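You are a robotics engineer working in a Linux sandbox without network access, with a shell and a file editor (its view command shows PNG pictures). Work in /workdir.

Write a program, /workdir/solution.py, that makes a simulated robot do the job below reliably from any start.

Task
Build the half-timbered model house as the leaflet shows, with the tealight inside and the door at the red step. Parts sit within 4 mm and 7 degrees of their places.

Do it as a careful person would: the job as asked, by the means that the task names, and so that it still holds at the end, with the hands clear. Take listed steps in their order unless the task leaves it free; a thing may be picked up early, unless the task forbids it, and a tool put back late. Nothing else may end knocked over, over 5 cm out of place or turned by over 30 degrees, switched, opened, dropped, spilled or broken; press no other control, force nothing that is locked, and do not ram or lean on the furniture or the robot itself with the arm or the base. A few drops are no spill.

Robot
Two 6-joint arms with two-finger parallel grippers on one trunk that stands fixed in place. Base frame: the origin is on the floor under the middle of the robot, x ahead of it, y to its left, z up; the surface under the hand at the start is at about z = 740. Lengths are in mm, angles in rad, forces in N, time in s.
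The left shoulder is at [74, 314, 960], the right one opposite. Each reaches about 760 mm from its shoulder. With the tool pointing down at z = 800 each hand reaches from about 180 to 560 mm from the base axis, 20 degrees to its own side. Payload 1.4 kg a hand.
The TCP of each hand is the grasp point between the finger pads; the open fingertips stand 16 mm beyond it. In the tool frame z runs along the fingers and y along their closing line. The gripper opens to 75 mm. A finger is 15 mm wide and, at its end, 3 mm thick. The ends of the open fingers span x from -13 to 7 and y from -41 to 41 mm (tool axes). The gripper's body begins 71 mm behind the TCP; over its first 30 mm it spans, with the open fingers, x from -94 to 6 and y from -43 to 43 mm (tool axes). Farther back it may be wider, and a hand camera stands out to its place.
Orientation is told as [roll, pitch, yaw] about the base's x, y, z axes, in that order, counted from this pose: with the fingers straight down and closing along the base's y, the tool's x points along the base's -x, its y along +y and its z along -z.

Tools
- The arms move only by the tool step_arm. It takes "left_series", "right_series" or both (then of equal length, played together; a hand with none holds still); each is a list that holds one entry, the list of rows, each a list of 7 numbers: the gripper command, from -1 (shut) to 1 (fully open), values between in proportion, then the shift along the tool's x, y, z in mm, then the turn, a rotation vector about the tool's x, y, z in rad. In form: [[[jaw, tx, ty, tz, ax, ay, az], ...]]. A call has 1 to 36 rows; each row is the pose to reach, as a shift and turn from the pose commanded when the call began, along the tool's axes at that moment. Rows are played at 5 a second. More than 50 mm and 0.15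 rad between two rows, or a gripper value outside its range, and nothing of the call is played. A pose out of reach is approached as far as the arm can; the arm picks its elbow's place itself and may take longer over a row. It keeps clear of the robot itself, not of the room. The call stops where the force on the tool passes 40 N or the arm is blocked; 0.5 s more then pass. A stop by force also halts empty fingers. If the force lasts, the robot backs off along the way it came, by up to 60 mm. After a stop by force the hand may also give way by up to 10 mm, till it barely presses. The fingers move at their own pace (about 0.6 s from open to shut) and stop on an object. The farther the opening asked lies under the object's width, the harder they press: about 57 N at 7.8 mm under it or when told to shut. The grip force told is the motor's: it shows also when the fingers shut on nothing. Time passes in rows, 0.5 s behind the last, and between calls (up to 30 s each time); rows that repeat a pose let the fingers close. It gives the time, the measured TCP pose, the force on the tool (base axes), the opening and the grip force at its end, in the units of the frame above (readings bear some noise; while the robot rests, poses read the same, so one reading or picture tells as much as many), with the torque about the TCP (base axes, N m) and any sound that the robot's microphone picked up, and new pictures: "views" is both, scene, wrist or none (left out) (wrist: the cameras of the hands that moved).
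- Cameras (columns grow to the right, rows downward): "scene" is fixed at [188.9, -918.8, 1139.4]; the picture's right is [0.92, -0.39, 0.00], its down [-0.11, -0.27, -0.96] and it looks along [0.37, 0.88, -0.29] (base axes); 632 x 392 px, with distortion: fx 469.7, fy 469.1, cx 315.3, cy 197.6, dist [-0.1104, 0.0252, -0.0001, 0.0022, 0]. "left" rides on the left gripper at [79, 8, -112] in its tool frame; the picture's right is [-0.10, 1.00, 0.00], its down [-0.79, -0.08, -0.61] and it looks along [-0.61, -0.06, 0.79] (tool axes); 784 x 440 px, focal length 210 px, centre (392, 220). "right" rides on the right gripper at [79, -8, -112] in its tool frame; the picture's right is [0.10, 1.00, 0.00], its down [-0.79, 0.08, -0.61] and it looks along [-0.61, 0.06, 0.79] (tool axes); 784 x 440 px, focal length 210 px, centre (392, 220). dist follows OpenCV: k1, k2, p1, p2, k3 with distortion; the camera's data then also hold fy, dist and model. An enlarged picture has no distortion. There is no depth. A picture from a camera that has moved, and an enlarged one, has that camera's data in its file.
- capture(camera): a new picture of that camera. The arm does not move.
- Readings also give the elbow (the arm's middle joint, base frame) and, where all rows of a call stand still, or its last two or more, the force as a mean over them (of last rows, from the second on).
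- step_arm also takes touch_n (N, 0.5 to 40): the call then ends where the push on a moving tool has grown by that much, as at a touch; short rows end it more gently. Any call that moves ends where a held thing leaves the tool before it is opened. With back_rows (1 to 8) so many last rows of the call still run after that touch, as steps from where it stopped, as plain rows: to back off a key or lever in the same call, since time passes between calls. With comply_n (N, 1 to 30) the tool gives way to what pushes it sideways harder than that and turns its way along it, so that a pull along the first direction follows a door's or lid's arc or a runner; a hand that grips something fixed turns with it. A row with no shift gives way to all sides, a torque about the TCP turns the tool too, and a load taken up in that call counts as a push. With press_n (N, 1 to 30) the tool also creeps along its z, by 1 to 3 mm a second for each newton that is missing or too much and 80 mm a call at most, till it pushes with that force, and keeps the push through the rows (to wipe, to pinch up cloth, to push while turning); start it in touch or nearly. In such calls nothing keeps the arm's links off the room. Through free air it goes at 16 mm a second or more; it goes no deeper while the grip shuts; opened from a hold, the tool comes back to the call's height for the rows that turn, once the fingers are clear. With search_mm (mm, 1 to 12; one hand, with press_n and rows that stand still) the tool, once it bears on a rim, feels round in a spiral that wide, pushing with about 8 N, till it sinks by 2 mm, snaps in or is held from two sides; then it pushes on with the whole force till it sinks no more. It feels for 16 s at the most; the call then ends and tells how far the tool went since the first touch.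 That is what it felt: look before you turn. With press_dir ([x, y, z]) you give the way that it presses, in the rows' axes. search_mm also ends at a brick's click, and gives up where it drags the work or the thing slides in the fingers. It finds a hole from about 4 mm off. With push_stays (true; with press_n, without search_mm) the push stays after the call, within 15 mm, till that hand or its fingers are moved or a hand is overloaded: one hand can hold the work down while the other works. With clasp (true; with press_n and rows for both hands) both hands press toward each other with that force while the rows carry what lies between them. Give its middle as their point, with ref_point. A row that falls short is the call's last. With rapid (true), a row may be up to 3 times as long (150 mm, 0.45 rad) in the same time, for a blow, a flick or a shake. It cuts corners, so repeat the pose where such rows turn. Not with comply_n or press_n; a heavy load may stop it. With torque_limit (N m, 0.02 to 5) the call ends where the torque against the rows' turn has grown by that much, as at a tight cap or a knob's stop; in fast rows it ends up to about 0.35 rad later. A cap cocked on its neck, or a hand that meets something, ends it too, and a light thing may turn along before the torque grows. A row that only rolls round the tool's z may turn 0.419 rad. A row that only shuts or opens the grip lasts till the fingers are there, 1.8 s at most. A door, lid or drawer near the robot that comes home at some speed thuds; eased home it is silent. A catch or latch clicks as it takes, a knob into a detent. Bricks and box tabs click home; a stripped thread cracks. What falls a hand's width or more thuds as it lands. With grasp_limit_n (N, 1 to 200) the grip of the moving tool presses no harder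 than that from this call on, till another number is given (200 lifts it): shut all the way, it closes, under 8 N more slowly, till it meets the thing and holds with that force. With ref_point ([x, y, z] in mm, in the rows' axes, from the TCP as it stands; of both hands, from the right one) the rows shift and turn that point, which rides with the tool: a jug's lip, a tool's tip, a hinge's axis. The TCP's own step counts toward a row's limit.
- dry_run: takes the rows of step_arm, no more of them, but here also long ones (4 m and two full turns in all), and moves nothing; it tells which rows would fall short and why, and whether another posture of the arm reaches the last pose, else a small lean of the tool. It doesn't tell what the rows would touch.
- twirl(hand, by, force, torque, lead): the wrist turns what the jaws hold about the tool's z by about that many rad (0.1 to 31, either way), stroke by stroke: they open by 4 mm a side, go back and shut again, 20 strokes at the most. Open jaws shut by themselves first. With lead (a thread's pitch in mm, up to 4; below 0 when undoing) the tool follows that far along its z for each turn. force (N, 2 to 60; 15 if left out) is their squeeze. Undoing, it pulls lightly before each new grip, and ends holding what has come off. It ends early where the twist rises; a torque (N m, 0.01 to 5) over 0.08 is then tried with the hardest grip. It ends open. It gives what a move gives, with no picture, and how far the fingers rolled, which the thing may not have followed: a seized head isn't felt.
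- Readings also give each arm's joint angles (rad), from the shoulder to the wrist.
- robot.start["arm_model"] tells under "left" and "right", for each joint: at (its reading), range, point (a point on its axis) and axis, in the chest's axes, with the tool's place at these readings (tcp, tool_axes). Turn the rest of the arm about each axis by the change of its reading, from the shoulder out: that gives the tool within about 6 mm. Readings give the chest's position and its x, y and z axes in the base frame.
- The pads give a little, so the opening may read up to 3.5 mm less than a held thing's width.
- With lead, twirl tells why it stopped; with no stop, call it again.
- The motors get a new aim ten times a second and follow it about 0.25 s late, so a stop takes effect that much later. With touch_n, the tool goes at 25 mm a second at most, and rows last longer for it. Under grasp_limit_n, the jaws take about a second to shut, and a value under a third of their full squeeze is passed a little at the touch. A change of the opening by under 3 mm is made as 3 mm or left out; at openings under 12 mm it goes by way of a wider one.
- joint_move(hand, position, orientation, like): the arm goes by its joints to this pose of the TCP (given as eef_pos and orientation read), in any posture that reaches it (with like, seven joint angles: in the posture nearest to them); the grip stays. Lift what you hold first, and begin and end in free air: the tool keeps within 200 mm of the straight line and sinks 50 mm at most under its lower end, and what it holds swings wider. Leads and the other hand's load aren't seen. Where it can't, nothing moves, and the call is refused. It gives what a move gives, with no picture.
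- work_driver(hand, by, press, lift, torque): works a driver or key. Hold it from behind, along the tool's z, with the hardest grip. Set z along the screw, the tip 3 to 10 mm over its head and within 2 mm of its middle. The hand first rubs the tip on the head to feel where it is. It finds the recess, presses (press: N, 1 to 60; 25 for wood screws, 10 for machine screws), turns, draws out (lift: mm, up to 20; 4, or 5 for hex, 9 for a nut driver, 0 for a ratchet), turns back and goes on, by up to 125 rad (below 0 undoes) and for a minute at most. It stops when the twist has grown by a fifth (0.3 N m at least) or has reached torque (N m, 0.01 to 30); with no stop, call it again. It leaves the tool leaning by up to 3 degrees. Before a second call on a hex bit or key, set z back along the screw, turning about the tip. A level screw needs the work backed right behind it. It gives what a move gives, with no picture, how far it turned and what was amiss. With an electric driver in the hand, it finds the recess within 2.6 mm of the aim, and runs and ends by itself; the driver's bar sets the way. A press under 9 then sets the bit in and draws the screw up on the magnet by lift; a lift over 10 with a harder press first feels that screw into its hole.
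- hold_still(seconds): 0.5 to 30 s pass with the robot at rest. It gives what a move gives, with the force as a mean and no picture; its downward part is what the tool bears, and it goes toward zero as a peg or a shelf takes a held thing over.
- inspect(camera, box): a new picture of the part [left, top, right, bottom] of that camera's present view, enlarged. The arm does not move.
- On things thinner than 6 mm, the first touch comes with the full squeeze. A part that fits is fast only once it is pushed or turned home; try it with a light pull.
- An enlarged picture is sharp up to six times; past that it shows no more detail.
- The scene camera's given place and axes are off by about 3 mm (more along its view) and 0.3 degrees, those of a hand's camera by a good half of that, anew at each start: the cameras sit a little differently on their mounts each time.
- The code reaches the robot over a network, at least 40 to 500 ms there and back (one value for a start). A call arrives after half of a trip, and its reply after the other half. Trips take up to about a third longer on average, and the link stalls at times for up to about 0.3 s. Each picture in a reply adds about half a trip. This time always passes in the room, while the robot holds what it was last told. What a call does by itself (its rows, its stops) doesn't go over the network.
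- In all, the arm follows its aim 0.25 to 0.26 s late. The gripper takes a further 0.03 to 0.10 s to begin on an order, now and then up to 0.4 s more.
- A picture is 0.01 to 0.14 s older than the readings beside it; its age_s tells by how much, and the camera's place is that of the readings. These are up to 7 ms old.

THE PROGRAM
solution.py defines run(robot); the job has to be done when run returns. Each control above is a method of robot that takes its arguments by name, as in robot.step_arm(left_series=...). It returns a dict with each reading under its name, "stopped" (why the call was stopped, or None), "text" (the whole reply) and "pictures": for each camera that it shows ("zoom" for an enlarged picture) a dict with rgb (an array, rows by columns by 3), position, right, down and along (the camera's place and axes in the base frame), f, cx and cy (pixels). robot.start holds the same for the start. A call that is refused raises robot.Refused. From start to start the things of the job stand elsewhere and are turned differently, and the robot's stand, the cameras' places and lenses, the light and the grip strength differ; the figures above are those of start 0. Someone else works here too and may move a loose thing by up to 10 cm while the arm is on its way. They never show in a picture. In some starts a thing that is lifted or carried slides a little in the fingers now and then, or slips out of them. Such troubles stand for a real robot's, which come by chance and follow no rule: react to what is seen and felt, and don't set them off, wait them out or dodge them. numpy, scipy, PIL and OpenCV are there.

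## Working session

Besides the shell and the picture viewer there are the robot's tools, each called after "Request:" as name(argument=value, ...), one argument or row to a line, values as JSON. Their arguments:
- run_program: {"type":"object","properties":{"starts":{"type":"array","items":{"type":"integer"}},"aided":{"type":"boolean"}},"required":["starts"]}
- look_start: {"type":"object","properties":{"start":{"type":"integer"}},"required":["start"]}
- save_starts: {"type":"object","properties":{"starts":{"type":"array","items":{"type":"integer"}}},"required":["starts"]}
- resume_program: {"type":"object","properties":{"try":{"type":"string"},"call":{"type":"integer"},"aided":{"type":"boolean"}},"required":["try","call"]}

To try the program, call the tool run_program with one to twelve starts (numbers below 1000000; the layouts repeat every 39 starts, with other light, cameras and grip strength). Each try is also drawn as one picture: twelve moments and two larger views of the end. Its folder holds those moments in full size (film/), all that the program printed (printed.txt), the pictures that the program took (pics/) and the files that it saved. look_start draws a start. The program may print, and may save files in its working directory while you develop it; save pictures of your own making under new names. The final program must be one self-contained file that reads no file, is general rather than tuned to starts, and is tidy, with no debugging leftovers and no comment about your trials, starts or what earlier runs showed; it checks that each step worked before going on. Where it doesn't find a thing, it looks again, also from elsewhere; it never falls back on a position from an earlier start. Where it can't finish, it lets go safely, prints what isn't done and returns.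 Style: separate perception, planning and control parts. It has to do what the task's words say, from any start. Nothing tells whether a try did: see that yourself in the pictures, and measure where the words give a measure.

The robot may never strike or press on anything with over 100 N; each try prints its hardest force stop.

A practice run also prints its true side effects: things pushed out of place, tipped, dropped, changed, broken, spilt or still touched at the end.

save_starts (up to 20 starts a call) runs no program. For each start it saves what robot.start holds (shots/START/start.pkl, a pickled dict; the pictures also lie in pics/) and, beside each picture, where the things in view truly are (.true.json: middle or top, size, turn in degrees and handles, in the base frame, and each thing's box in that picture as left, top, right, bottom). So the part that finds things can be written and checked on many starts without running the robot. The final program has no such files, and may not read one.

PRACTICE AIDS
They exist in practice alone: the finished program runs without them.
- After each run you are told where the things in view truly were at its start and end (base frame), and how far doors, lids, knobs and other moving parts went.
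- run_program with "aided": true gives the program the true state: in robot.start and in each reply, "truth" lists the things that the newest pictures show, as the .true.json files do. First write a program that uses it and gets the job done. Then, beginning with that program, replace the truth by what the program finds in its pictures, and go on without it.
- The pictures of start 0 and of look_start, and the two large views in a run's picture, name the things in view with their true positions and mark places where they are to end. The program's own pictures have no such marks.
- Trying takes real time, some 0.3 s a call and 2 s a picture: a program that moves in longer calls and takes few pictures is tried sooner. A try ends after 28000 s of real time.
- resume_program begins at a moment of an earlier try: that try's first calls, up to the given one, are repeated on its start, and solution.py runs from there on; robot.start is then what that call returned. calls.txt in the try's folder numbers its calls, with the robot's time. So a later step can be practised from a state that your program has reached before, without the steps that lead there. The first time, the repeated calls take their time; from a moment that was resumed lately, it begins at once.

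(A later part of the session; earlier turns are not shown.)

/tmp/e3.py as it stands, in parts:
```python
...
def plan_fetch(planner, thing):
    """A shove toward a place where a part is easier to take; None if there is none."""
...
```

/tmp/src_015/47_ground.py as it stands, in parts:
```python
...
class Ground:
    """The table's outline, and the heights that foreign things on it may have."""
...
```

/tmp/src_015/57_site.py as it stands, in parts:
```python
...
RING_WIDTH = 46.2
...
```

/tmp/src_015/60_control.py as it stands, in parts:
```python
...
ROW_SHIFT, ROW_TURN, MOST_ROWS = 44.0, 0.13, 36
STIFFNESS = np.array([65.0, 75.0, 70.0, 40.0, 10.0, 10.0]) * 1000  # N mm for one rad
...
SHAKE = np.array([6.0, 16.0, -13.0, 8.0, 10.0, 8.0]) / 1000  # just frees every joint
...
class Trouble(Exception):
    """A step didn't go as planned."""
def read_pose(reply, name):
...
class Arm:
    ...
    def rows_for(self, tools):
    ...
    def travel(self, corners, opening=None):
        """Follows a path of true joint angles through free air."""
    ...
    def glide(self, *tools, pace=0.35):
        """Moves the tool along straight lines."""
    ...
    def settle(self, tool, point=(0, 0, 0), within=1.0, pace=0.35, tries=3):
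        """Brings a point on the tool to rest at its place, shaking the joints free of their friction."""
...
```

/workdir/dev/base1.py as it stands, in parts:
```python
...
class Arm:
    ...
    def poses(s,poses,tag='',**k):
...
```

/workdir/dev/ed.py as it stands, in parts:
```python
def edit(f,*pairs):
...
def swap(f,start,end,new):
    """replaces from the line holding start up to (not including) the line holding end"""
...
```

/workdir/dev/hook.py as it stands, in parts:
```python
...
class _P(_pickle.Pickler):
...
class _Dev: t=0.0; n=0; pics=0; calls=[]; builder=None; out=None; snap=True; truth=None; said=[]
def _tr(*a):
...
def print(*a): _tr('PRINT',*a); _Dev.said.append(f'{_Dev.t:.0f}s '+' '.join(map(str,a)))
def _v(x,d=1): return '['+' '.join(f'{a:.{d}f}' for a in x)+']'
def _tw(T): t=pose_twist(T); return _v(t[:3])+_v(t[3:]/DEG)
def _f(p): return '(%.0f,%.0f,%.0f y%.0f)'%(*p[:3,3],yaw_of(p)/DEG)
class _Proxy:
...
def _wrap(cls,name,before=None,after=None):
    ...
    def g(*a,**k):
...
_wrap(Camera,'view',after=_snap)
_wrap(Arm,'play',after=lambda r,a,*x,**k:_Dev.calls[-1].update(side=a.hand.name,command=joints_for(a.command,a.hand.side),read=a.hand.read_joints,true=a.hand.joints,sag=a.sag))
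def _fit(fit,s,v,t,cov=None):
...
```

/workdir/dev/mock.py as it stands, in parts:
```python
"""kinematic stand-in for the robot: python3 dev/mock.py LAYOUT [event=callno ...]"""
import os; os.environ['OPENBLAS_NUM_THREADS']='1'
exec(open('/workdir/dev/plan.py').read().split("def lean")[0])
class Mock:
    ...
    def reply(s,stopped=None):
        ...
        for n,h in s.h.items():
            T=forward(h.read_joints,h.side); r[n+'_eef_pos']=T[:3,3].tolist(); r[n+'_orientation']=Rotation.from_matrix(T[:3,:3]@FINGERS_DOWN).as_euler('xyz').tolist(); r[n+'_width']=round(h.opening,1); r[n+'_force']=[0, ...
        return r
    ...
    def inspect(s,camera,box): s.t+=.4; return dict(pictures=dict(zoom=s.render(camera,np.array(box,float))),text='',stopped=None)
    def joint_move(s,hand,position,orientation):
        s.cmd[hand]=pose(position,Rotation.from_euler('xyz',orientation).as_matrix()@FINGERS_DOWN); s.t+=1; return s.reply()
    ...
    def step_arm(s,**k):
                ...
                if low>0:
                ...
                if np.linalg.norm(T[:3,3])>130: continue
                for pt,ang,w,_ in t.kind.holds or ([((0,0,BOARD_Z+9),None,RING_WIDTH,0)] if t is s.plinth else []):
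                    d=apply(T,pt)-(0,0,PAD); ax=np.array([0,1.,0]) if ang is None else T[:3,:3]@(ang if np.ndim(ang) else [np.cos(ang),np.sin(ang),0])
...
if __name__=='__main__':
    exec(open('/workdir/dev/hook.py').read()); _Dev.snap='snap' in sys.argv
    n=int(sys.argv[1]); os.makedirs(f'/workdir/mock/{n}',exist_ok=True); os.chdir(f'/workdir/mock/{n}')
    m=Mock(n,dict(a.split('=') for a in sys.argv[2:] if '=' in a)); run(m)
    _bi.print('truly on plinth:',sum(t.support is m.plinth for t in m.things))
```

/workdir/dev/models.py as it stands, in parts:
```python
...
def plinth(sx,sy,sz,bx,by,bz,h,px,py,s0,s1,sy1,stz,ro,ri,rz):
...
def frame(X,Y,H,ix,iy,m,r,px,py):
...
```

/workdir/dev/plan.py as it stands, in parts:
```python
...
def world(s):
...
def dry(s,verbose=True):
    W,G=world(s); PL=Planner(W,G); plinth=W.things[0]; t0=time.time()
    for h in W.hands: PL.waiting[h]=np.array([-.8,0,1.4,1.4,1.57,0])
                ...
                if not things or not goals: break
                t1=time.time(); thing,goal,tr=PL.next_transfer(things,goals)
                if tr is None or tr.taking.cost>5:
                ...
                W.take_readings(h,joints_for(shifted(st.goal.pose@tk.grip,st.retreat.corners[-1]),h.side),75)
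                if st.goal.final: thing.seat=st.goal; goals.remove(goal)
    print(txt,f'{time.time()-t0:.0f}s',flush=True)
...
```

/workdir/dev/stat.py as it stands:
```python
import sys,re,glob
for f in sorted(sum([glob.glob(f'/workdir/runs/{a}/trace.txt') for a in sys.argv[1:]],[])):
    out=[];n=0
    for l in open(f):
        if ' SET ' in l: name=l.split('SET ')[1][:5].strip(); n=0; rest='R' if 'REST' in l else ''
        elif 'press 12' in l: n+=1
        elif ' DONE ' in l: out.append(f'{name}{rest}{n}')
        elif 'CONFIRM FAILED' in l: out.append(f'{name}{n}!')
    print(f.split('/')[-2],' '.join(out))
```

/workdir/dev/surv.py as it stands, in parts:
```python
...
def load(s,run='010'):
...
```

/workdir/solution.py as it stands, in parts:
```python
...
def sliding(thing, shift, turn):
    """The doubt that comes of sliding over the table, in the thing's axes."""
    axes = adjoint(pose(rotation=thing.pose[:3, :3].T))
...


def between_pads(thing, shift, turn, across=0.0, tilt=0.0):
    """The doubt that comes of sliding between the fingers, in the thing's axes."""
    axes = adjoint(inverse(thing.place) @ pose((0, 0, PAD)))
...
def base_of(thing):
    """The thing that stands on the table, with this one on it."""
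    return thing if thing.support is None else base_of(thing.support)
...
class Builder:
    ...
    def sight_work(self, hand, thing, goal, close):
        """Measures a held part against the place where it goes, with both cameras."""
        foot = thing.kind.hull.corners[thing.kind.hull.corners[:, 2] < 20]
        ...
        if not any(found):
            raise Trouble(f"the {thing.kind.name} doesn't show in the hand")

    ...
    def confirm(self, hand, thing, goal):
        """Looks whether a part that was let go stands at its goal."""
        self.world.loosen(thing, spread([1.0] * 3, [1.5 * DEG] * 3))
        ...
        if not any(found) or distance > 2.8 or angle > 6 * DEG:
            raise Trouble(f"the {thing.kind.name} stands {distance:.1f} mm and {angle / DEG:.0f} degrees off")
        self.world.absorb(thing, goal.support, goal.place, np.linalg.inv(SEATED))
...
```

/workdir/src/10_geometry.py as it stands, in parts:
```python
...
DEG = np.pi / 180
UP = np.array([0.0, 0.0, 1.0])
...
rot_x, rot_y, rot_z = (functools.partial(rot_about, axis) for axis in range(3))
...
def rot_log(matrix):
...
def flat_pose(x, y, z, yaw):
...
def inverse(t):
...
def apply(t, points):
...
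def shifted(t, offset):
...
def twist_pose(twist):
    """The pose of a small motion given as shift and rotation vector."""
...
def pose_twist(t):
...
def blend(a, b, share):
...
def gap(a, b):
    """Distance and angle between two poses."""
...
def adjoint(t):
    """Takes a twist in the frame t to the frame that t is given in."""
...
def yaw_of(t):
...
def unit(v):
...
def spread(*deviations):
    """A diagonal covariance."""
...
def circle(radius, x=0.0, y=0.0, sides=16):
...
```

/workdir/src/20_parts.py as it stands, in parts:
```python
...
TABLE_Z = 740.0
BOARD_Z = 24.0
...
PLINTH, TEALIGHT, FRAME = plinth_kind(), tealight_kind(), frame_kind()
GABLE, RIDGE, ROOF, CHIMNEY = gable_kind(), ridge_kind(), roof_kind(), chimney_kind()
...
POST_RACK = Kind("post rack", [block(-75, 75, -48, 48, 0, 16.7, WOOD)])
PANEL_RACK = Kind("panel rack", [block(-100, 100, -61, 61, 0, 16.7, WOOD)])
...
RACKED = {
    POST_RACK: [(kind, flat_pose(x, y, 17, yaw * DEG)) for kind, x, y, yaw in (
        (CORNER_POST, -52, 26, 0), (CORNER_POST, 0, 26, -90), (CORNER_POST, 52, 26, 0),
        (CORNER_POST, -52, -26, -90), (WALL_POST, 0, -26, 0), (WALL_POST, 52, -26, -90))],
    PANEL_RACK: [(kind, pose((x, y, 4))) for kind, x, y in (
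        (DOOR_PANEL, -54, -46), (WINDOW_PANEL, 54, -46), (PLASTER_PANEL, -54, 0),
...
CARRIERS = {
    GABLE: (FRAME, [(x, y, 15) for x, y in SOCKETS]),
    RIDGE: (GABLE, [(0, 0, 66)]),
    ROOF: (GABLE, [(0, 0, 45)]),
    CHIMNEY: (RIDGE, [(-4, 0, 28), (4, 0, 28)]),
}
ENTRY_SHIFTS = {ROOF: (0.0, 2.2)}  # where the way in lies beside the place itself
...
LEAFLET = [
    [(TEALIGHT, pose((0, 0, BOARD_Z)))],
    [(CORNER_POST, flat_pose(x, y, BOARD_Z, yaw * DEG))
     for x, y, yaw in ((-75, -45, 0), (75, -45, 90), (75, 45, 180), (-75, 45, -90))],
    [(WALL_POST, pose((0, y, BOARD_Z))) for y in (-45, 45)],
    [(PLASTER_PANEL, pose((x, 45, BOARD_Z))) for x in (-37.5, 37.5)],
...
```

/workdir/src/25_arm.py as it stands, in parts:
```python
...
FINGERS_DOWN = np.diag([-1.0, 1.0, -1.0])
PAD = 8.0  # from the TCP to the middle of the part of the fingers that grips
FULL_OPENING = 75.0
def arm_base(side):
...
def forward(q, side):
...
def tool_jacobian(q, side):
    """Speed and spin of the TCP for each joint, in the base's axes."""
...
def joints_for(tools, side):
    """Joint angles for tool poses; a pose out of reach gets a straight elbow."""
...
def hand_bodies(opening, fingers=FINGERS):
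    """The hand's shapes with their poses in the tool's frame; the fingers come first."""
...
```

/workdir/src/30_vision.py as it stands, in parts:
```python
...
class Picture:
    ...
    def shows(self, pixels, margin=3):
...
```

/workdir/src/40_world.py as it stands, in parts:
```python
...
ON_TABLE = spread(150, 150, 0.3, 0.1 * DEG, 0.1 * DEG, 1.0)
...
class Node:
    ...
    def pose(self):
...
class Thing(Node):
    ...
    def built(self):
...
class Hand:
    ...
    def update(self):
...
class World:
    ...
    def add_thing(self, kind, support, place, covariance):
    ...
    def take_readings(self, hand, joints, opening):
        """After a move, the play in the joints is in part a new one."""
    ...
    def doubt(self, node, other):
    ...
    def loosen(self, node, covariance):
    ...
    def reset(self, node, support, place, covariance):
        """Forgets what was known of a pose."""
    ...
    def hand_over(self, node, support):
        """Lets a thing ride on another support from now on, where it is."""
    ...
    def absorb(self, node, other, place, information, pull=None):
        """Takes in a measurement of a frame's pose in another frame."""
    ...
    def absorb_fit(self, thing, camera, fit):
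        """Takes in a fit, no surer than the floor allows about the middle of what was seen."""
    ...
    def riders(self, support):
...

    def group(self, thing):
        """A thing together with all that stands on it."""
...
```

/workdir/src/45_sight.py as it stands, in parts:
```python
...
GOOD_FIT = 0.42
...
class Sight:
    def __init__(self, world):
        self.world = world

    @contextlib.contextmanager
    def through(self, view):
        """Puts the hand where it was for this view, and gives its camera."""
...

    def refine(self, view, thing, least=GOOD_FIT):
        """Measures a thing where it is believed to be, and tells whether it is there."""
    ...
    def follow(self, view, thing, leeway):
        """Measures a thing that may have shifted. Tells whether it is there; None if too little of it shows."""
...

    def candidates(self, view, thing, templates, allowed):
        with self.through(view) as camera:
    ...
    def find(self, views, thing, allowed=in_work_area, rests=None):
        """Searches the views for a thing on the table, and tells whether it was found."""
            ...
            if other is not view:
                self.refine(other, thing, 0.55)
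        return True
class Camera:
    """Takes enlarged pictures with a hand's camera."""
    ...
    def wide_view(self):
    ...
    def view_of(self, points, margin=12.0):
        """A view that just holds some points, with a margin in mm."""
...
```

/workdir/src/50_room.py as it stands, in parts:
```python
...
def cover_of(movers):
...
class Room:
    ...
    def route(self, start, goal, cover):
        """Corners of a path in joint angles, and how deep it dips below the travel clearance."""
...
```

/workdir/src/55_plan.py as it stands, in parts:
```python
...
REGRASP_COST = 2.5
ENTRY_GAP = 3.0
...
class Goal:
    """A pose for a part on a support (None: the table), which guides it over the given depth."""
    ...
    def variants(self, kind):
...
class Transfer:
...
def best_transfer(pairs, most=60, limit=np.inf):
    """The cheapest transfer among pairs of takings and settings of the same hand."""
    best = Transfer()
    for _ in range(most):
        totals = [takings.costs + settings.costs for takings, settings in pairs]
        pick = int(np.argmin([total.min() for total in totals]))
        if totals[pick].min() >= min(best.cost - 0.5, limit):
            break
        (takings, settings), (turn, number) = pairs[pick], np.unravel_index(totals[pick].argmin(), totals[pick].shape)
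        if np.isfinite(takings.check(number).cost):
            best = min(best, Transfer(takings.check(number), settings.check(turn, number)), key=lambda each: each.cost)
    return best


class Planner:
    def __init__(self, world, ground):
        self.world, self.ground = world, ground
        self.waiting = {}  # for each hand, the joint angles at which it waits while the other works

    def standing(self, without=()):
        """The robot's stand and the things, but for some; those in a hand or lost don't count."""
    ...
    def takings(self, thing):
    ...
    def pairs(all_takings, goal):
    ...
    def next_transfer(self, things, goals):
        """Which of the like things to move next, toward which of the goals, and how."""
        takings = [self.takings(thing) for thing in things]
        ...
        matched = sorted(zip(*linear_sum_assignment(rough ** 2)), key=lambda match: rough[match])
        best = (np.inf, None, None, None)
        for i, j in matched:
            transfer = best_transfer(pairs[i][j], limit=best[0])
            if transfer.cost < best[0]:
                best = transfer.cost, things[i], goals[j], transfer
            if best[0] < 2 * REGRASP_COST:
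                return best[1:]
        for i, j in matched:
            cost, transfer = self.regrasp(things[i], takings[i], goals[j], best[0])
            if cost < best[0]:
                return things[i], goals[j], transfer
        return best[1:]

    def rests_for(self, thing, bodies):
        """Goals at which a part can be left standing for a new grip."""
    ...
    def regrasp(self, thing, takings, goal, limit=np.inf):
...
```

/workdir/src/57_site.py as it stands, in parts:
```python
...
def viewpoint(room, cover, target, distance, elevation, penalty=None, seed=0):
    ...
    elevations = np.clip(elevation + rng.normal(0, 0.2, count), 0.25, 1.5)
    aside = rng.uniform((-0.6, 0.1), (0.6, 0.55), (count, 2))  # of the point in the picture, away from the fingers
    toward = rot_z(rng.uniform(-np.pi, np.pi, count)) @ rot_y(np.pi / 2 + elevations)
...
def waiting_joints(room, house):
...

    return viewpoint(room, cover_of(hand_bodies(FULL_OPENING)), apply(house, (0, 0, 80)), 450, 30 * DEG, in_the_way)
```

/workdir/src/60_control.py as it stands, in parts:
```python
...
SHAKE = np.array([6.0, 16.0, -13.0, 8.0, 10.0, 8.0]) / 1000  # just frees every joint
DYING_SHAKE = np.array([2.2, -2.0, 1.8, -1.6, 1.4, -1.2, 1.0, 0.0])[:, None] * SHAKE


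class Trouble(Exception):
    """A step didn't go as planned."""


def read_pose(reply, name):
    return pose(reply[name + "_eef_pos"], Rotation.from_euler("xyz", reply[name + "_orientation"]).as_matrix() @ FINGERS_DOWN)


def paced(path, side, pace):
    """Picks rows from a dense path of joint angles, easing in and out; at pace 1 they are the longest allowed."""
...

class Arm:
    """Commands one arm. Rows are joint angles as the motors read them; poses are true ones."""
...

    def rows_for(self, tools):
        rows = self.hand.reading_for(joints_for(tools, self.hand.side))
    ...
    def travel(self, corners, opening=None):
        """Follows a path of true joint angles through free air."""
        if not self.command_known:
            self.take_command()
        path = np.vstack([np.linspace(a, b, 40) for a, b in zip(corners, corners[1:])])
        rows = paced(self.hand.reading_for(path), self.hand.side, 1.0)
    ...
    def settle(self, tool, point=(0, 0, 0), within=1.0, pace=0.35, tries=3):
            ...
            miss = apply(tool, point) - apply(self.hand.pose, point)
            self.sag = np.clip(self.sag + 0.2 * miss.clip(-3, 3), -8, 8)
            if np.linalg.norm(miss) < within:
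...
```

```bash
cd /workdir && python3 - <<'E'
import pickle,json,glob,numpy as np
for s in (16,18,20,22,17,24,25):
    C=pickle.load(open(f'runs/015_start{s}/calls.pkl','rb')); out=[]
    for f in glob.glob(f'shots/{s}/pics/*.true.json'):
        d=json.load(open(f)); d=d if isinstance(d,list) else d.get('things',d)
        for x in d:
            if 'tealight' in x['name']: out.append(('start',x['centre']))
    for c in C[:40]:
        for x in c['reply'].get('truth') or []:
            if 'tealight' in x['name']: out.append((c['n'],x['centre']))
    print(s,out[:7])
E
grep -h "SURVEY" runs/015_start{16,18,20,22}/trace.txt | sed 's/.*tealig/tealig/'; sed -n '/TAKE teal/,+8p' runs/015_start{16,18,20}/trace.txt | cut -c1-140 | head -40
```

```text
16 [('start', [590.0, -27.0, 756.0]), ('start', [590.0, -27.0, 756.0]), ('start', [590.0, -27.0, 756.0]), (1, [590.0, -27.0, 756.0]), (2, [590.0, -27.0, 756.0]), (3, [590.0, -27.0, 756.0]), (4, [590.0, -27.0, 756.0])]
18 [('start', [605.0, 379.0, 756.0]), ('start', [605.0, 379.0, 756.0]), ('start', [605.0, 379.0, 756.0]), (1, [605.0, 379.0, 756.0]), (2, [605.0, 379.0, 756.0]), (3, [605.0, 379.0, 756.0]), (4, [605.0, 379.0, 756.0])]
20 [('start', [643.0, -66.0, 756.0]), ('start', [643.0, -66.0, 756.0]), ('start', [643.0, -66.0, 756.0]), (1, [643.0, -66.0, 756.0]), (2, [643.0, -66.0, 756.0]), (3, [643.0, -66.0, 756.0]), (4, [643.0, -66.0, 756.0])]
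22 [('start', [703.0, 69.0, 756.0]), ('start', [703.0, 69.0, 756.0]), ('start', [703.0, 69.0, 756.0]), (1, [703.0, 69.0, 756.0]), (2, [703.0, 69.0, 756.0]), (3, [703.0, 69.0, 756.0]), (4, [703.0, 69.0, 756.0])]
17 [('start', [618.0, 141.0, 756.0]), ('start', [618.0, 141.0, 756.0]), ('start', [618.0, 141.0, 756.0]), (1, [618.0, 141.0, 756.0]), (2, [618.0, 141.0, 756.0]), (3, [618.0, 141.0, 756.0]), (4, [618.0, 141.0, 756.0])]
24 [('start', [630.0, 167.0, 756.0]), ('start', [630.0, 167.0, 756.0]), ('start', [630.0, 167.0, 756.0]), (1, [630.0, 167.0, 756.0]), (2, [630.0, 167.0, 756.0]), (3, [630.0, 167.0, 756.0]), (4, [630.0, 167.0, 756.0])]
25 [('start', [663.0, 10.0, 756.0]), ('start', [663.0, 10.0, 756.0]), ('start', [663.0, 10.0, 756.0]), (1, [663.0, 10.0, 756.0]), (2, [663.0, 10.0, 756.0]), (3, [663.0, 10.0, 756.0]), (4, [663.0, 10.0, 756.0])]
tealig(589,-28,740 y72)
tealig(604,381,740 y-105)
tealig(641,-67,740 y39)
tealig(706,69,740 y-4)
  44.1 c20  TAKE tealight right (584,-32,740 y72) cost 0.4 lean 30 slack 0 grip [0.0 0.0 16.0] cpu 10
  48.7 c21    travel left 2 [306 339 971] w 75.2
  53.8 c23    travel right 5 [579 -33 796] w 62.4
  53.8 c24    view right zoom 3.8
  53.8 c24      fit tealight q0.00 n0 [-0.0 0.0 0.0][0.0 0.0 0.0] 
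  53.8 c25    view right zoom 1.6
  53.8 c25  PRINT the tealight wasn't in its place
  53.8 c25  PRINT Not done: the tealight, and all that follows it.
  53.8 c25  END
  40.1 c24  TAKE tealight left (603,384,740 y-105) cost 0.8 lean 20 slack 0 grip [0.0 0.0 19.0] cpu 9
  45.3 c25    travel left 3 [590 380 798] w 62.4
  45.3 c26    view left zoom 4.3
  45.3 c26      fit tealight q0.01 n336 [-0.4 1.3 0.4][0.1 0.1 0.7] 
  45.3 c26      fit tealight q0.01 n330 [-1.9 -1.2 1.5][0.2 0.1 3.1] wide
  45.3 c27    view left zoom 1.6
  45.3 c27      fit tealight q0.39 n37 [17.8 13.9 0.2][-0.0 -0.0 -1.2] wide
  45.3 c27      fit tealight q0.20 n114 [-23.2 -4.2 0.8][0.0 0.1 7.2] wide
  45.3 c27      fit tealight q0.73 n158 [0.6 0.9 -1.5][-0.1 0.2 1.1] wide
  45.3 c27  TAKE tealight left (603,442,740 y-37) cost 0.9 lean 20 slack 0 grip [0.0 0.0 19.0] cpu 10
  48.9 c28    travel left 3 [591 440 800] w 62.4
  48.9 c29    view left zoom 4.3
  48.9 c29      fit tealight q0.65 n370 [-0.9 0.8 -0.6][-0.1 0.9 1.3] 
  48.9 c29      fit tealight q0.65 n370 [-0.9 0.8 -0.6][-0.1 0.8 1.4] wide
  51.1 c30    glide miss [0.6 1.3 2.4] w 62.4
  51.1 c31    view left zoom 3.8
  51.1 c31      fit tealight q0.69 n280 [-0.4 -1.6 0.1][-0.2 0.5 -0.2] 
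  51.1 c31      fit tealight q0.70 n281 [-0.4 -1.7 0.1][-0.2 0.5 -0.7] wide
  36.3 c20  TAKE tealight right (634,-70,740 y38) cost 0.7 lean 40 slack 0 grip [0.0 0.0 16.0] cpu 9
  39.3 c21    travel left 2 [301 353 979] w 75.0
  39.3 c21    ROUTE DIP 8.274803590521401
  45.6 c23    travel right 4 [630 -72 795] w 62.0
  45.6 c24    view right zoom 3.5
  45.6 c24      fit tealight q0.00 n0 [0.0 -0.0 -0.0][0.0 0.0 0.0] 
  45.6 c25    view right zoom 1.6
  45.6 c25  PRINT the tealight wasn't in its place
  45.6 c25  PRINT Not done: the tealight, and all that follows it.
```

```bash
cd /workdir && for s in 18 19 22 23; do grep -h "settle miss" runs/015_start$s/trace.txt | awk 'NR%7==0' | sed 's/.*settle miss//' | tr '\n' ';' ; echo; done; sed -n '927,967p' runs/015_start22/trace.txt | grep -v "fit\|view" | cut -c1-150;  sed -n '1003,1060p' runs/015_start22/trace.txt | grep -v "fit\|view" | cut -c1-150
```

```text
 [0.2 0.2 -1.5] [0.2 0.1 -0.0] sag [0.2 -0.3 0.8]; [-0.9 -0.1 -0.3] [-0.1 0.4 0.2] sag [0.8 -0.2 1.9]; [-0.8 2.5 -0.7] [0.4 0.2 0.1] sag [0.4 -0.3 1.4]; [1.6 -0.5 0.7] [-0.1 0.0 -0.1] sag [1.2 0.3 2.2]; [-4.5 1.6 -3.3] [0.5 1.0 -0.1] sag [1.2 0.5 1.6];
 [1.7 -0.1 0.3] [0.0 0.1 -0.1] sag [0.2 -0.2 0.5]; [0.9 0.3 -0.3] [0.2 0.1 0.1] sag [0.4 -0.5 1.3]; [0.4 0.2 -0.6] [0.3 0.1 0.1] sag [0.9 -0.0 1.4];
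 [-0.9 1.2 -0.3] [0.2 0.1 -0.1] sag [1.0 -0.4 1.2]; [-0.5 0.1 0.3] [0.0 0.4 0.1] sag [1.2 -0.7 1.3]; [-0.5 0.4 -0.5] [0.3 0.3 -0.1] sag [1.0 -0.9 1.7]; [-0.1 -0.3 -1.2] [-0.2 0.0 -0.0] sag [0.1 -0.0 0.1]; [0.0 -0.3 -2.8] [-0.1 0.3 0.0] sag [0.6 0.3 1.2]; [1.7 -0.8 3.4] [-0.1 -0.1 -0.1] sag [1.1 0.8 1.8];
 [-1.4 0.8 -0.6] [0.4 0.3 0.0] sag [1.1 -0.3 1.4]; [-0.1 -0.1 1.1] [0.0 0.3 0.1] sag [1.3 -0.4 1.8];
 736.8 c390 SET ridge beam (306,-43,923 y-19) cost 0.3 
 740.9 c391   travel right 3 [302 -40 976] w 13.2
 740.9 c393   work [-0.2 1.0 37.0][1.1 1.1 0.2] sd [0.20 0.20 0.15 0.17 0.11 0.13]
 746.3 c394   settle miss [-1.2 -1.0 -0.5] [-0.5 0.5 0.2] sag [1.4 0.7 1.8]
 746.3 c396   work [-1.6 -0.4 13.6][-0.6 0.3 0.5] sd [0.18 0.18 0.18 0.14 0.11 0.12]
 751.6 c397   press 12 [-3.0 0.1 3.7][-0.2 1.0 0.2] F [-0.6, -1.4, 0.8] w 13.2
 754.2 c398   press 8 [-2.1 0.2 2.3][0.1 1.1 0.3] F [-1.1, -0.5, 4.8] w 13.2
 756.8 c399   press 8 [-2.1 0.6 1.8][0.2 1.1 0.4] F [-1.3, -1.6, 3.4] w 13.2
 759.2 c401   jaw 32 -> 32.2 grip 0.1
 761.2 c402   glide miss [-0.1 0.7 1.1] w 32.2
 761.2 c404 CONFIRM FAILED the ridge beam stands 3.0 mm and 1 degrees off [-1.9 0.5 2.5][0.1 1.2 0.7]
 807.4 c427 SET roof half (292,-81,899 y-19) cost 0.2 
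 812.7 c428   travel right 3 [278 -125 939] w 25.2
 812.7 c430   work [1.7 -0.9 36.3][-1.0 -0.0 -0.7] sd [0.26 0.21 0.23 0.14 0.13 0.15]
 818.0 c431   settle miss [-1.3 -2.4 -2.6] [-0.7 0.7 -0.1] sag [1.4 1.0 2.3]
 818.0 c433   work [-1.2 -3.0 13.1][-0.9 0.3 -0.6] sd [0.19 0.16 0.17 0.10 0.10 0.13]
 823.9 c434   press 12 [-2.2 -1.7 6.4][-0.7 0.7 -0.4] F [-0.5, -1.0, 0.5] w 25.2
 823.9 c436   work [-0.8 -1.7 7.1][-0.6 0.6 -0.7] sd [0.18 0.17 0.19 0.14 0.11 0.12]
 829.8 c437   press 12 [-1.9 -2.2 6.4][-0.7 0.6 0.0] F [-0.7, -2.4, -0.9] w 25.2
 829.8 c439   work [-1.5 -1.8 6.3][-0.7 0.6 -0.1] sd [0.18 0.17 0.20 0.15 0.11 0.12]
 835.7 c440   press 12 [-1.3 -1.4 6.2][-0.7 0.7 0.1] F [-0.1, -1.3, 0.9] w 25.2
```

```bash
cd /workdir && python3 dev/stat.py '015*' '014*'; sed -n '/SET ridge/,$p' runs/015_start18/trace.txt | grep "press\|work" | cut -c12-100 | head -24
```

```text
015_start16 
015_start17 
015_start18 teali1 corne2 corne2 corne1 corne1 wall2 wall1 plast2 plast3 brick2 brick2 windo1 door3! timbe4 gable1 gable1
015_start19 teali1 corne1 corne1 corne1 corne1 wall1 wall1 plast10 plast1
015_start20 
015_start21 teali1 corne1
015_start22 teali1 corne1! corne1 corne1 corne1 wall1 wall1 plast1 plast1 brick1 brick1 windo1 door1 timbe1 gable1 gable1 ridge1! roofR0
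015_start23 teali1 corne1 corne1 corne1 corne1 wall1 wall2
015_start24 
015_start25 
   work [1.4 -1.0 28.7][0.2 0.8 -0.7] sd [0.28 0.25 0.72 0.25 0.54 0.17]
   work [-1.0 -1.2 11.4][-0.6 0.5 0.0] sd [0.23 0.21 0.68 0.20 0.51 0.14]
   press 12 [-1.1 0.7 8.0][0.4 0.3 -0.1] F [-2.2, 0.1, 1.8] w 13.1
   work [0.1 0.0 8.4][0.3 0.9 -0.1] sd [0.23 0.20 0.68 0.17 0.51 0.13]
   press 12 [-0.3 0.7 8.8][0.4 0.3 -0.0] F [-2.1, 0.5, 2.6] w 13.1
   work [0.2 0.0 9.3][0.3 0.5 0.0] sd [0.23 0.19 0.68 0.16 0.50 0.12]
   press 12 [-0.3 0.6 9.7][0.4 0.1 0.0] F [-1.2, -1.4, 2.4] w 13.1
   work [0.2 -0.1 10.1][0.3 0.4 0.1] sd [0.24 0.18 0.68 0.15 0.50 0.12]
   press 12 [-0.1 0.5 10.2][0.3 0.2 -0.2] F [-1.4, 0.6, 1.9] w 13.1
   work [-0.2 0.3 11.0][0.3 0.5 0.1] sd [0.24 0.18 0.69 0.14 0.49 0.12]
   press 12 [-2.1 0.6 11.1][0.3 0.4 -0.2] F [-1.7, -0.2, 3.7] w 13.1
   work [-0.7 -0.6 11.2][0.1 0.9 -0.3] sd [0.24 0.18 0.68 0.13 0.49 0.12]
   press 12 [-1.1 0.5 11.3][0.3 0.2 -0.4] F [-3.3, -1.4, 3.2] w 13.1
   work [-1.1 0.2 11.8][0.2 1.2 -0.3] sd [0.24 0.17 0.68 0.13 0.48 0.11]
   press 12 [0.7 1.2 11.8][0.6 0.0 -0.2] F [-0.3, 0.3, 4.5] w 13.1
   work [0.3 0.9 12.0][0.5 1.4 -0.1] sd [0.25 0.17 0.68 0.12 0.46 0.11]
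   press 12 [-0.1 1.6 12.5][1.0 -0.1 -0.4] F [-1.4, -0.3, 3.8] w 13.1
   work [1.0 0.5 13.3][0.9 1.5 -0.5] sd [0.25 0.16 0.67 0.12 0.41 0.11]
   press 12 [1.4 0.7 13.1][1.0 -0.1 -0.1] F [-1.1, 0.1, 3.5] w 13.1
   work [1.7 0.3 13.2][1.1 2.0 -0.2] sd [0.26 0.17 0.66 0.12 0.40 0.10]
   press 12 [1.5 0.1 13.9][1.2 -0.0 -0.5] F [-0.6, 0.4, 4.9] w 13.1
   work [-0.1 0.2 16.7][1.2 3.9 -0.3] sd [0.42 0.16 1.37 0.12 0.77 0.10]
   press 12 [1.5 0.9 16.8][1.3 -0.2 -0.0] F [1.2, 1.3, 5.7] w 13.1
   work [-0.3 1.1 14.7][1.2 3.2 0.3] sd [0.43 0.17 1.25 0.12 0.70 0.10]
```

```bash
cd /workdir && python3 - <<'E'
import pickle
C=pickle.load(open('runs/015_start24/calls.pkl','rb'))
print([k for k in C[1]['reply']]); print(C[0]['name'],C[0]['args'])
for c in C[17:23]: print(c['n'],c['name'],c['reply'].get('text','')[:700].replace('\n',' | ')) if c['name']!='inspect' else 0
E
```

```text
['stopped', 'text', 'time_s', 'left_eef_pos', 'left_orientation', 'left_force', 'left_moment', 'left_width', 'left_grasp_force', 'left_joint angles', 'left_elbow', 'right_eef_pos', 'right_orientation', 'right_force', 'right_moment', 'right_width', 'right_grasp_force', 'right_joint angles', 'right_elbow', "left joints allow a turn about the tool's z of", 'chest position', 'chest axes', 'truth']
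joint_move {'hand': 'left', 'position': [308.19999999999993, 321.30000000000007, 960.5000000000002], 'orientation': [-0.009000000000000079, 0.0050000000000003375, -0.010000000000000007]}
18 step_arm time_s: 35.6 | left_eef_pos: [399.4, 159.5, 780.1] | left_orientation: [-0.049, 0.019, -1.448] | left_force: [1.7, 0.0, 2.1] | left_mean force: [1.59, -0.48, 2.24] | left_moment: [0.0, 0.38, -0.02] | left_width: 45.4 | left_grasp_force: 58.1 | left_joint angles: [0.485, 0.716, 0.0, 1.684, 0.792, 1.559, -0.963] | left_elbow: [231.2, 210.0, 1159.0] | right_eef_pos: [219.8, -314.1, 866.5] | right_orientation: [0.867, 0.658, -0.203] | right_force: [0.3, 0.1, 0.0] | right_mean force: [0.14, -0.18, 0.01] | right_moment: [-0.03, -0.04, 0.03] | right_width: 74.9 | right_grasp_force: 0.0 | right_joint angles: [-0.599, 0.667, 0.0, 2.044, 1.342, 0.986, -0.374] | right_elbow: [211.2, -402.9, 1168.1] | left joints allow a turn about the tool
19 step_arm time_s: 38.3 | left_eef_pos: [360.9, 142.3, 780.0] | left_orientation: [0.007, -0.005, -1.456] | left_force: [-0.7, 1.9, 0.5] | left_moment: [0.02, 0.0, 0.49] | left_width: 5.4 | left_grasp_force: 57.8 | left_joint angles: [0.583, 0.593, 0.0, 1.895, 0.642, 1.571, -0.874] | left_elbow: [200.1, 208.0, 1178.7] | right_eef_pos: [219.7, -314.1, 866.5] | right_orientation: [0.867, 0.658, -0.203] | right_force: [0.5, -0.5, 0.1] | right_moment: [0.0, -0.04, 0.02] | right_width: 74.9 | right_grasp_force: 0.1 | right_joint angles: [-0.599, 0.667, 0.0, 2.044, 1.342, 0.986, -0.374] | right_elbow: [211.2, -402.9, 1168.1] | left joints allow a turn about the tool's z of: [1.047, -3.142] | chest position: [0.1, 0.1, 960.0] | chest axes: [[1.0,
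20 step_arm time_s: 40.5 | left_eef_pos: [360.6, 142.2, 780.0] | left_orientation: [0.005, -0.007, -1.447] | left_force: [-0.8, 0.6, -0.1] | left_moment: [0.04, 0.0, 0.49] | left_width: 5.1 | left_grasp_force: 58.3 | left_joint angles: [0.581, 0.593, 0.0, 1.895, 0.644, 1.569, -0.866] | left_elbow: [200.1, 208.0, 1178.7] | right_eef_pos: [241.5, -317.9, 864.8] | right_orientation: [0.864, 0.653, -0.197] | right_force: [0.0, -0.5, 0.0] | right_moment: [0.01, 0.01, -0.01] | right_width: 74.9 | right_grasp_force: 0.0 | right_joint angles: [-0.564, 0.714, 0.0, 1.944, 1.375, 0.967, -0.353] | right_elbow: [222.9, -402.9, 1159.0] | right joints allow a turn about the tool's z of: [1.222, -1.745] | chest position: [0.2, 0.1, 960.0] | chest axes: [[1
21 joint_move time_s: 41.8 | left_eef_pos: [361.9, 141.6, 779.9] | left_orientation: [0.016, -0.01, -1.414] | left_force: [-0.5, 1.6, 2.0] | left_moment: [-0.02, 0.03, 0.47] | left_width: 4.8 | left_grasp_force: 57.7 | left_joint angles: [0.579, 0.593, 0.0, 1.895, 0.634, 1.574, -0.834] | left_elbow: [200.1, 208.0, 1178.7] | right_eef_pos: [241.6, -317.9, 864.8] | right_orientation: [0.864, 0.653, -0.197] | right_force: [0.2, 0.1, 0.0] | right_moment: [-0.02, -0.05, 0.0] | right_width: 74.9 | right_grasp_force: 0.0 | right_joint angles: [-0.564, 0.714, 0.0, 1.944, 1.375, 0.967, -0.353] | right_elbow: [222.9, -402.9, 1159.0] | chest position: [0.1, 0.1, 960.0] | chest axes: [[1.0, 0.0, 0.0], [0.0, 1.0, 0.0], [0.0, 0.0, 1.0]]
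22 step_arm time_s: 44.2 | left_eef_pos: [483.8, 130.1, 868.4] | left_orientation: [0.228, -0.173, -1.047] | left_force: [0.5, 0.2, 0.0] | left_moment: [0.0, -0.02, -0.01] | left_width: 0.0 | left_grasp_force: 44.4 | left_joint angles: [0.469, 0.665, 0.0, 1.391, 0.819, 1.669, -0.572] | left_elbow: [223.0, 216.9, 1168.0] | right_eef_pos: [241.5, -318.0, 864.8] | right_orientation: [0.864, 0.653, -0.199] | right_force: [0.4, -0.5, -0.2] | right_moment: [-0.01, 0.02, -0.02] | right_width: 74.9 | right_grasp_force: 0.0 | right_joint angles: [-0.565, 0.714, 0.0, 1.944, 1.375, 0.967, -0.353] | right_elbow: [222.9, -402.9, 1159.0] | left joints allow a turn about the tool's z of: [1.396, -2.618] | chest position: [0.1, 0.1, 960.0] | chest axes: [[
```

```bash
cd /workdir && python3 - <<'E'
exec(open('dev/ed.py').read())
swap('src/60_control.py','class Trouble(Exception):','def read_pose','''class Trouble(Exception):
    """A step didn't go as planned."""


class Dropped(Trouble):
    """A part has left the fingers."""


''')
swap('src/60_control.py','class Arm:','    def rows_for','''def push_lead(joints, side, force, point=(0, 0, 0)):
    """How far the commands have to lead the joints for a point on the tool to push with a force."""
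    lever = forward(joints, side)[:3, :3] @ point
    return tool_jacobian(joints, side).T @ np.r_[force, np.cross(lever, force)] / STIFFNESS


class Arm:
    """Commands one arm. Rows are joint angles as the motors read them; poses are true ones."""

    def __init__(self, robot, world, hand):
        self.robot, self.world, self.hand = robot, world, hand
        self.command, self.command_known = None, False
        self.jaw, self.support = FULL_OPENING, 0.4 * UP  # the force that makes up for the arm's sag
        self.take_in(robot.start)

    def take_in(self, reply):
        name = self.hand.name
        self.posture = reply[name + "_joint angles"]
        self.world.take_readings(self.hand, joints_for(read_pose(reply, name), self.hand.side), reply[name + "_width"])

    def take_command(self):
        """Makes the present pose the commanded one, from which all rows count."""
        self.command = forward(self.hand.read_joints, self.hand.side)
        angles = Rotation.from_matrix(self.command[:3, :3] @ FINGERS_DOWN).as_euler("xyz")
        with contextlib.suppress(self.robot.Refused):
            self.take_in(self.robot.joint_move(hand=self.hand.name, position=self.command[:3, 3].tolist(),
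                                               orientation=angles.tolist(), like=self.posture))
            self.command_known = True

    def send(self, tools, jaws, **options):
        """Has the tool go through poses as they are read, in as few calls as the limits allow."""
        while tools:
            series, last = [], self.command
            while tools and len(series) < MOST_ROWS and gap(self.command, last)[1] < 2.4:
                share = 1 / max(1.0, *np.divide(gap(last, tools[0]), (49.0, 0.147)))
                self.jaw = jaws[0] if share < 1 else jaws.pop(0)
                last = blend(last, tools[0], share) if share < 1 else tools.pop(0)
                series.append([float(2 * self.jaw / FULL_OPENING - 1), *pose_twist(inverse(self.command) @ last).tolist()])
            try:
                reply = self.robot.step_arm(**{self.hand.name + "_series": [series]}, **options)
            except self.robot.Refused as refusal:
                raise Trouble(f"a move of the {self.hand.name} arm was refused: {refusal}") from None
            self.command = last
            self.take_in(reply)
            if reply["stopped"] or "out of reach" in reply["text"]:
                self.command, self.command_known = read_pose(reply, self.hand.name), False
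                reason = reply["stopped"] or "out of reach"
                raise (Dropped if "left the tool" in reason else Trouble)(f"the {self.hand.name} arm stopped: {reason}")

    def play(self, rows, jaws=None):
        if not self.command_known:
            self.take_command()
        side, force = self.hand.side, self.support + UP * sum(thing.kind.weight for thing in self.world.riders(self.hand))
        rows = np.array([row + push_lead(row, side, force) for row in rows])
        rows[:, 2] = np.maximum(rows[:, 2], STRAIGHT_ELBOW)
        self.send(list(forward(rows, side)), [self.jaw] * len(rows) if jaws is None else jaws)

''')
swap('src/60_control.py','            self.sag = np.clip(',None,'''            self.support = np.clip(self.support + 0.05 * miss.clip(-3, 3), -2, 2)
            if np.linalg.norm(miss) < within:
                break

    def press(self, tools, forces, point=(0, 0, 0)):
        """Goes through poses and pushes, one for each row, with shaking joints."""
        rows = self.rows_for(np.array(tools)) + [push_lead(self.hand.joints, self.hand.side, force, point) for force in forces]
        self.play(np.vstack([rows + 1.3 * SHAKE * (-1.0) ** np.arange(len(rows))[:, None], rows[-1]]))

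    def push(self, tools, tip, force, down):
        """Pushes a load along a path with a point of the tool, and fits the force to how far that lags."""
        self.press([tools[0]] * 4, np.outer([0.4, 0.8, 1, 1], -down * UP), tip)
        applied = 0.0
        for before, tool in zip(tools, tools[1:]):
            way = unit((tool - before)[:3, 3] * (1, 1, 0))
            shares = np.linspace(0, 1, 4 + int(abs(force - applied) / 2))[1:]
            self.press([blend(before, tool, share) for share in shares],
                       np.outer(applied + shares * (force - applied), way) - down * UP, tip)
            lag = (apply(tool, tip) - apply(self.hand.pose, tip)) @ way
            applied, force = force, np.clip(force + 0.25 * lag, 0, HARDEST_PUSH)

    def relax(self):
        self.play([self.hand.read_joints] * 2)

    def set_jaw(self, opening, **options):
        """Opens or shuts the fingers while the arm stays as it is."""
        self.send([self.command] * 2, [opening] * 2, **options)
''')
edit('src/60_control.py',('''        if not self.command_known:
            self.take_command()
        path = np.vstack([np.linspace(a, b, 40)''','''        path = np.vstack([np.linspace(a, b, 40)'''),
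('DYING_SHAKE = np.array([2.2, -2.0, 1.8, -1.6, 1.4, -1.2, 1.0, 0.0])[:, None] * SHAKE\n','DYING_SHAKE = np.array([2.2, -2.0, 1.8, -1.6, 1.4, -1.2, 1.0, 0.0])[:, None] * SHAKE\nSTRAIGHT_ELBOW = 0.34\nHARDEST_PUSH = 22.0\n'))

# perception
swap('src/45_sight.py','    def refine(self, view, thing','    def candidates(','''    def follow(self, view, thing, leeway=None, least=GOOD_FIT):
        """Measures a thing near where it is believed to be, or within some leeway.

        Tells whether it is there; None if too little of it shows.
        """
        with self.through(view) as camera:
            fit = self.fit(view, thing)
            if fit.count < 30:
                return None
            if leeway is not None:
                wide = self.fit(view, thing, self.world.doubt(thing, camera) + leeway + spread([0.4] * 3, [0.3 * DEG] * 3))
                if wide.count >= 30 and wide.quality > max(fit.quality + 0.07, least):
                    self.world.loosen(thing, leeway)
                    fit = wide
            if fit.quality < least:
                return False
            self.world.absorb_fit(thing, camera, fit)
        return True

''')
edit('src/45_sight.py',('self.refine(other, thing, 0.55)','self.follow(other, thing, least=0.55)'))
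edit('src/40_world.py',('''    def group(self, thing):''','''    def carriers(self, kind):
        """The built parts on which a kind of part comes to rest."""
        return [thing for thing in self.things if thing.built and kind in CARRIERS and thing.kind is CARRIERS[kind][0]]

    def seat_pose(self, kind, goal):
        """Where a part's goal lies, given how the parts that carry it really stand."""
        carriers = self.carriers(kind) if goal.final else []
        if not carriers:
            return goal.pose
        meant, found = (np.vstack([apply(place, CARRIERS[kind][1]) for place in places])[:, :2] @ (1, 1j)
                        for places in zip(*((each.seat.place, each.place) for each in carriers)))
        turn = np.angle(np.vdot(meant - meant.mean(), found - found.mean()))
        shift = found.mean() - np.exp(1j * turn) * meant.mean()
        return goal.support.pose @ flat_pose(shift.real, shift.imag, 0, turn) @ goal.place

    def group(self, thing):'''))
edit('src/57_site.py',("apply(house, (0, 0, 80)), 450, 30 * DEG, in_the_way)","apply(house, (0, 0, 125)), 450, 30 * DEG, in_the_way)"),
("aside = rng.uniform((-0.6, 0.1), (0.6, 0.55), (count, 2))","aside = rng.uniform((-0.6, 0.3), (0.6, 0.55), (count, 2))"))
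E
cat > src/65_crew.py <<'E'
# ======================================================================
# Control: both arms, and their ways through free air
# ======================================================================


class Crew:
    def __init__(self, robot):
        self.world = world = World()
        self.arms = {hand: Arm(robot, world, hand) for hand in map(world.add_hand, ("left", "right"))}
        self.cameras = {hand: Camera(robot, world, hand) for hand in world.hands}
        self.planner = Planner(world)

    def other(self, hand):
        return self.world.hands[1 - self.world.hands.index(hand)]

    def held(self, hand):
        return next(iter(self.world.riders(hand)), None)

    def cover(self, hand, opening=None):
        """Points that stand for the hand and what it holds."""
        movers = hand_bodies(hand.opening) + ([] if opening is None else hand_bodies(opening)[:2])
        return cover_of(movers + [(thing.kind.hull, thing.place) for thing in self.world.riders(hand)])

    def go_to(self, hand, joints, opening=None):
        room = self.planner.room(hand, other_joints=self.other(hand).joints)
        corners, _ = room.route(hand.joints, joints, self.cover(hand, opening))
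        self.arms[hand].travel(corners, opening)

    def step_aside(self, hand):
        """Sends a hand to where it waits and watches."""
        if np.abs(hand.joints - self.planner.waiting[hand]).max() > 0.1:
            self.go_to(hand, self.planner.waiting[hand], None if self.held(hand) else FULL_OPENING)

    def choose_waiting(self, house):
        for hand in self.world.hands:
            joints = waiting_joints(self.planner.room(hand), house)
            self.planner.waiting[hand] = self.planner.waiting[hand] if joints is None else joints

    @contextlib.contextmanager
    def way_out(self, hand, *tools):
        """On trouble in close quarters, the hand backs out through these poses."""
        try:
            yield
        except Trouble:
            with contextlib.suppress(Trouble):
                self.arms[hand].glide(*tools)
            raise
E
cat > src/68_lookout.py <<'E'
# ======================================================================
# Perception at work: finding the kit, and checking each step
# ======================================================================

SURVEY_POSES = [(-3 * DEG, 270, 1015), (25 * DEG, 370, 1105)]  # lean, reach and height of the tools
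LOOK_SPOTS = [(x, y, TABLE_Z) for x in (620, 350) for y in (-400, -50, 100, 450)]
LOOSE_KINDS = (PLINTH, PANEL_RACK, POST_RACK, FRAME, ROOF, ROOF, GABLE, GABLE, RIDGE, CHIMNEY, TEALIGHT)
UNSEEN = pose((0, 0, -5000))
IN_RACK = spread(0.4, 0.4, 0.2, 1 * DEG, 1 * DEG, 2 * DEG)
SEATED = spread(0.6, 0.6, 0.2, 0.5 * DEG, 0.5 * DEG, 1.5 * DEG)
FLAT = spread(0, 0, 0.3, 0.1 * DEG, 0.1 * DEG, 0)
SEARCH_RADIUS = 160.0


def sliding(thing, shift, turn):
    """The doubt that comes of sliding over the table, in the thing's axes."""
    axes = adjoint(pose(rotation=thing.pose[:3, :3].T))
    return axes @ spread(shift, shift, 0, 0, 0, turn) @ axes.T


def between_pads(thing, shift, turn, across=0.0, tilt=0.0):
    """The doubt that comes of sliding between the fingers, in the thing's axes."""
    axes = adjoint(inverse(thing.place) @ pose((0, 0, PAD)))
    return axes @ spread(shift, across, shift, tilt, turn, tilt) @ axes.T


def corners_of(thing):
    return apply(thing.pose, thing.kind.hull.corners)


def base_of(thing):
    """The thing that stands on the table, with this one on it."""
    return thing if thing.support is None else base_of(thing.support)


def offset_between(kind, place, other):
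    """How far the middle of a thing lies from where it would at another pose, and how far it is turned."""
    middle = pose(kind.shape.middle)
    distance, angle = min((gap(place @ middle, other @ turn @ middle) for turn in kind.turns), key=lambda each: each[1])
    if kind.shape.round_about_z:
        angle = np.arccos(min(1.0, place[:3, 2] @ other[:3, 2]))
    return distance, angle


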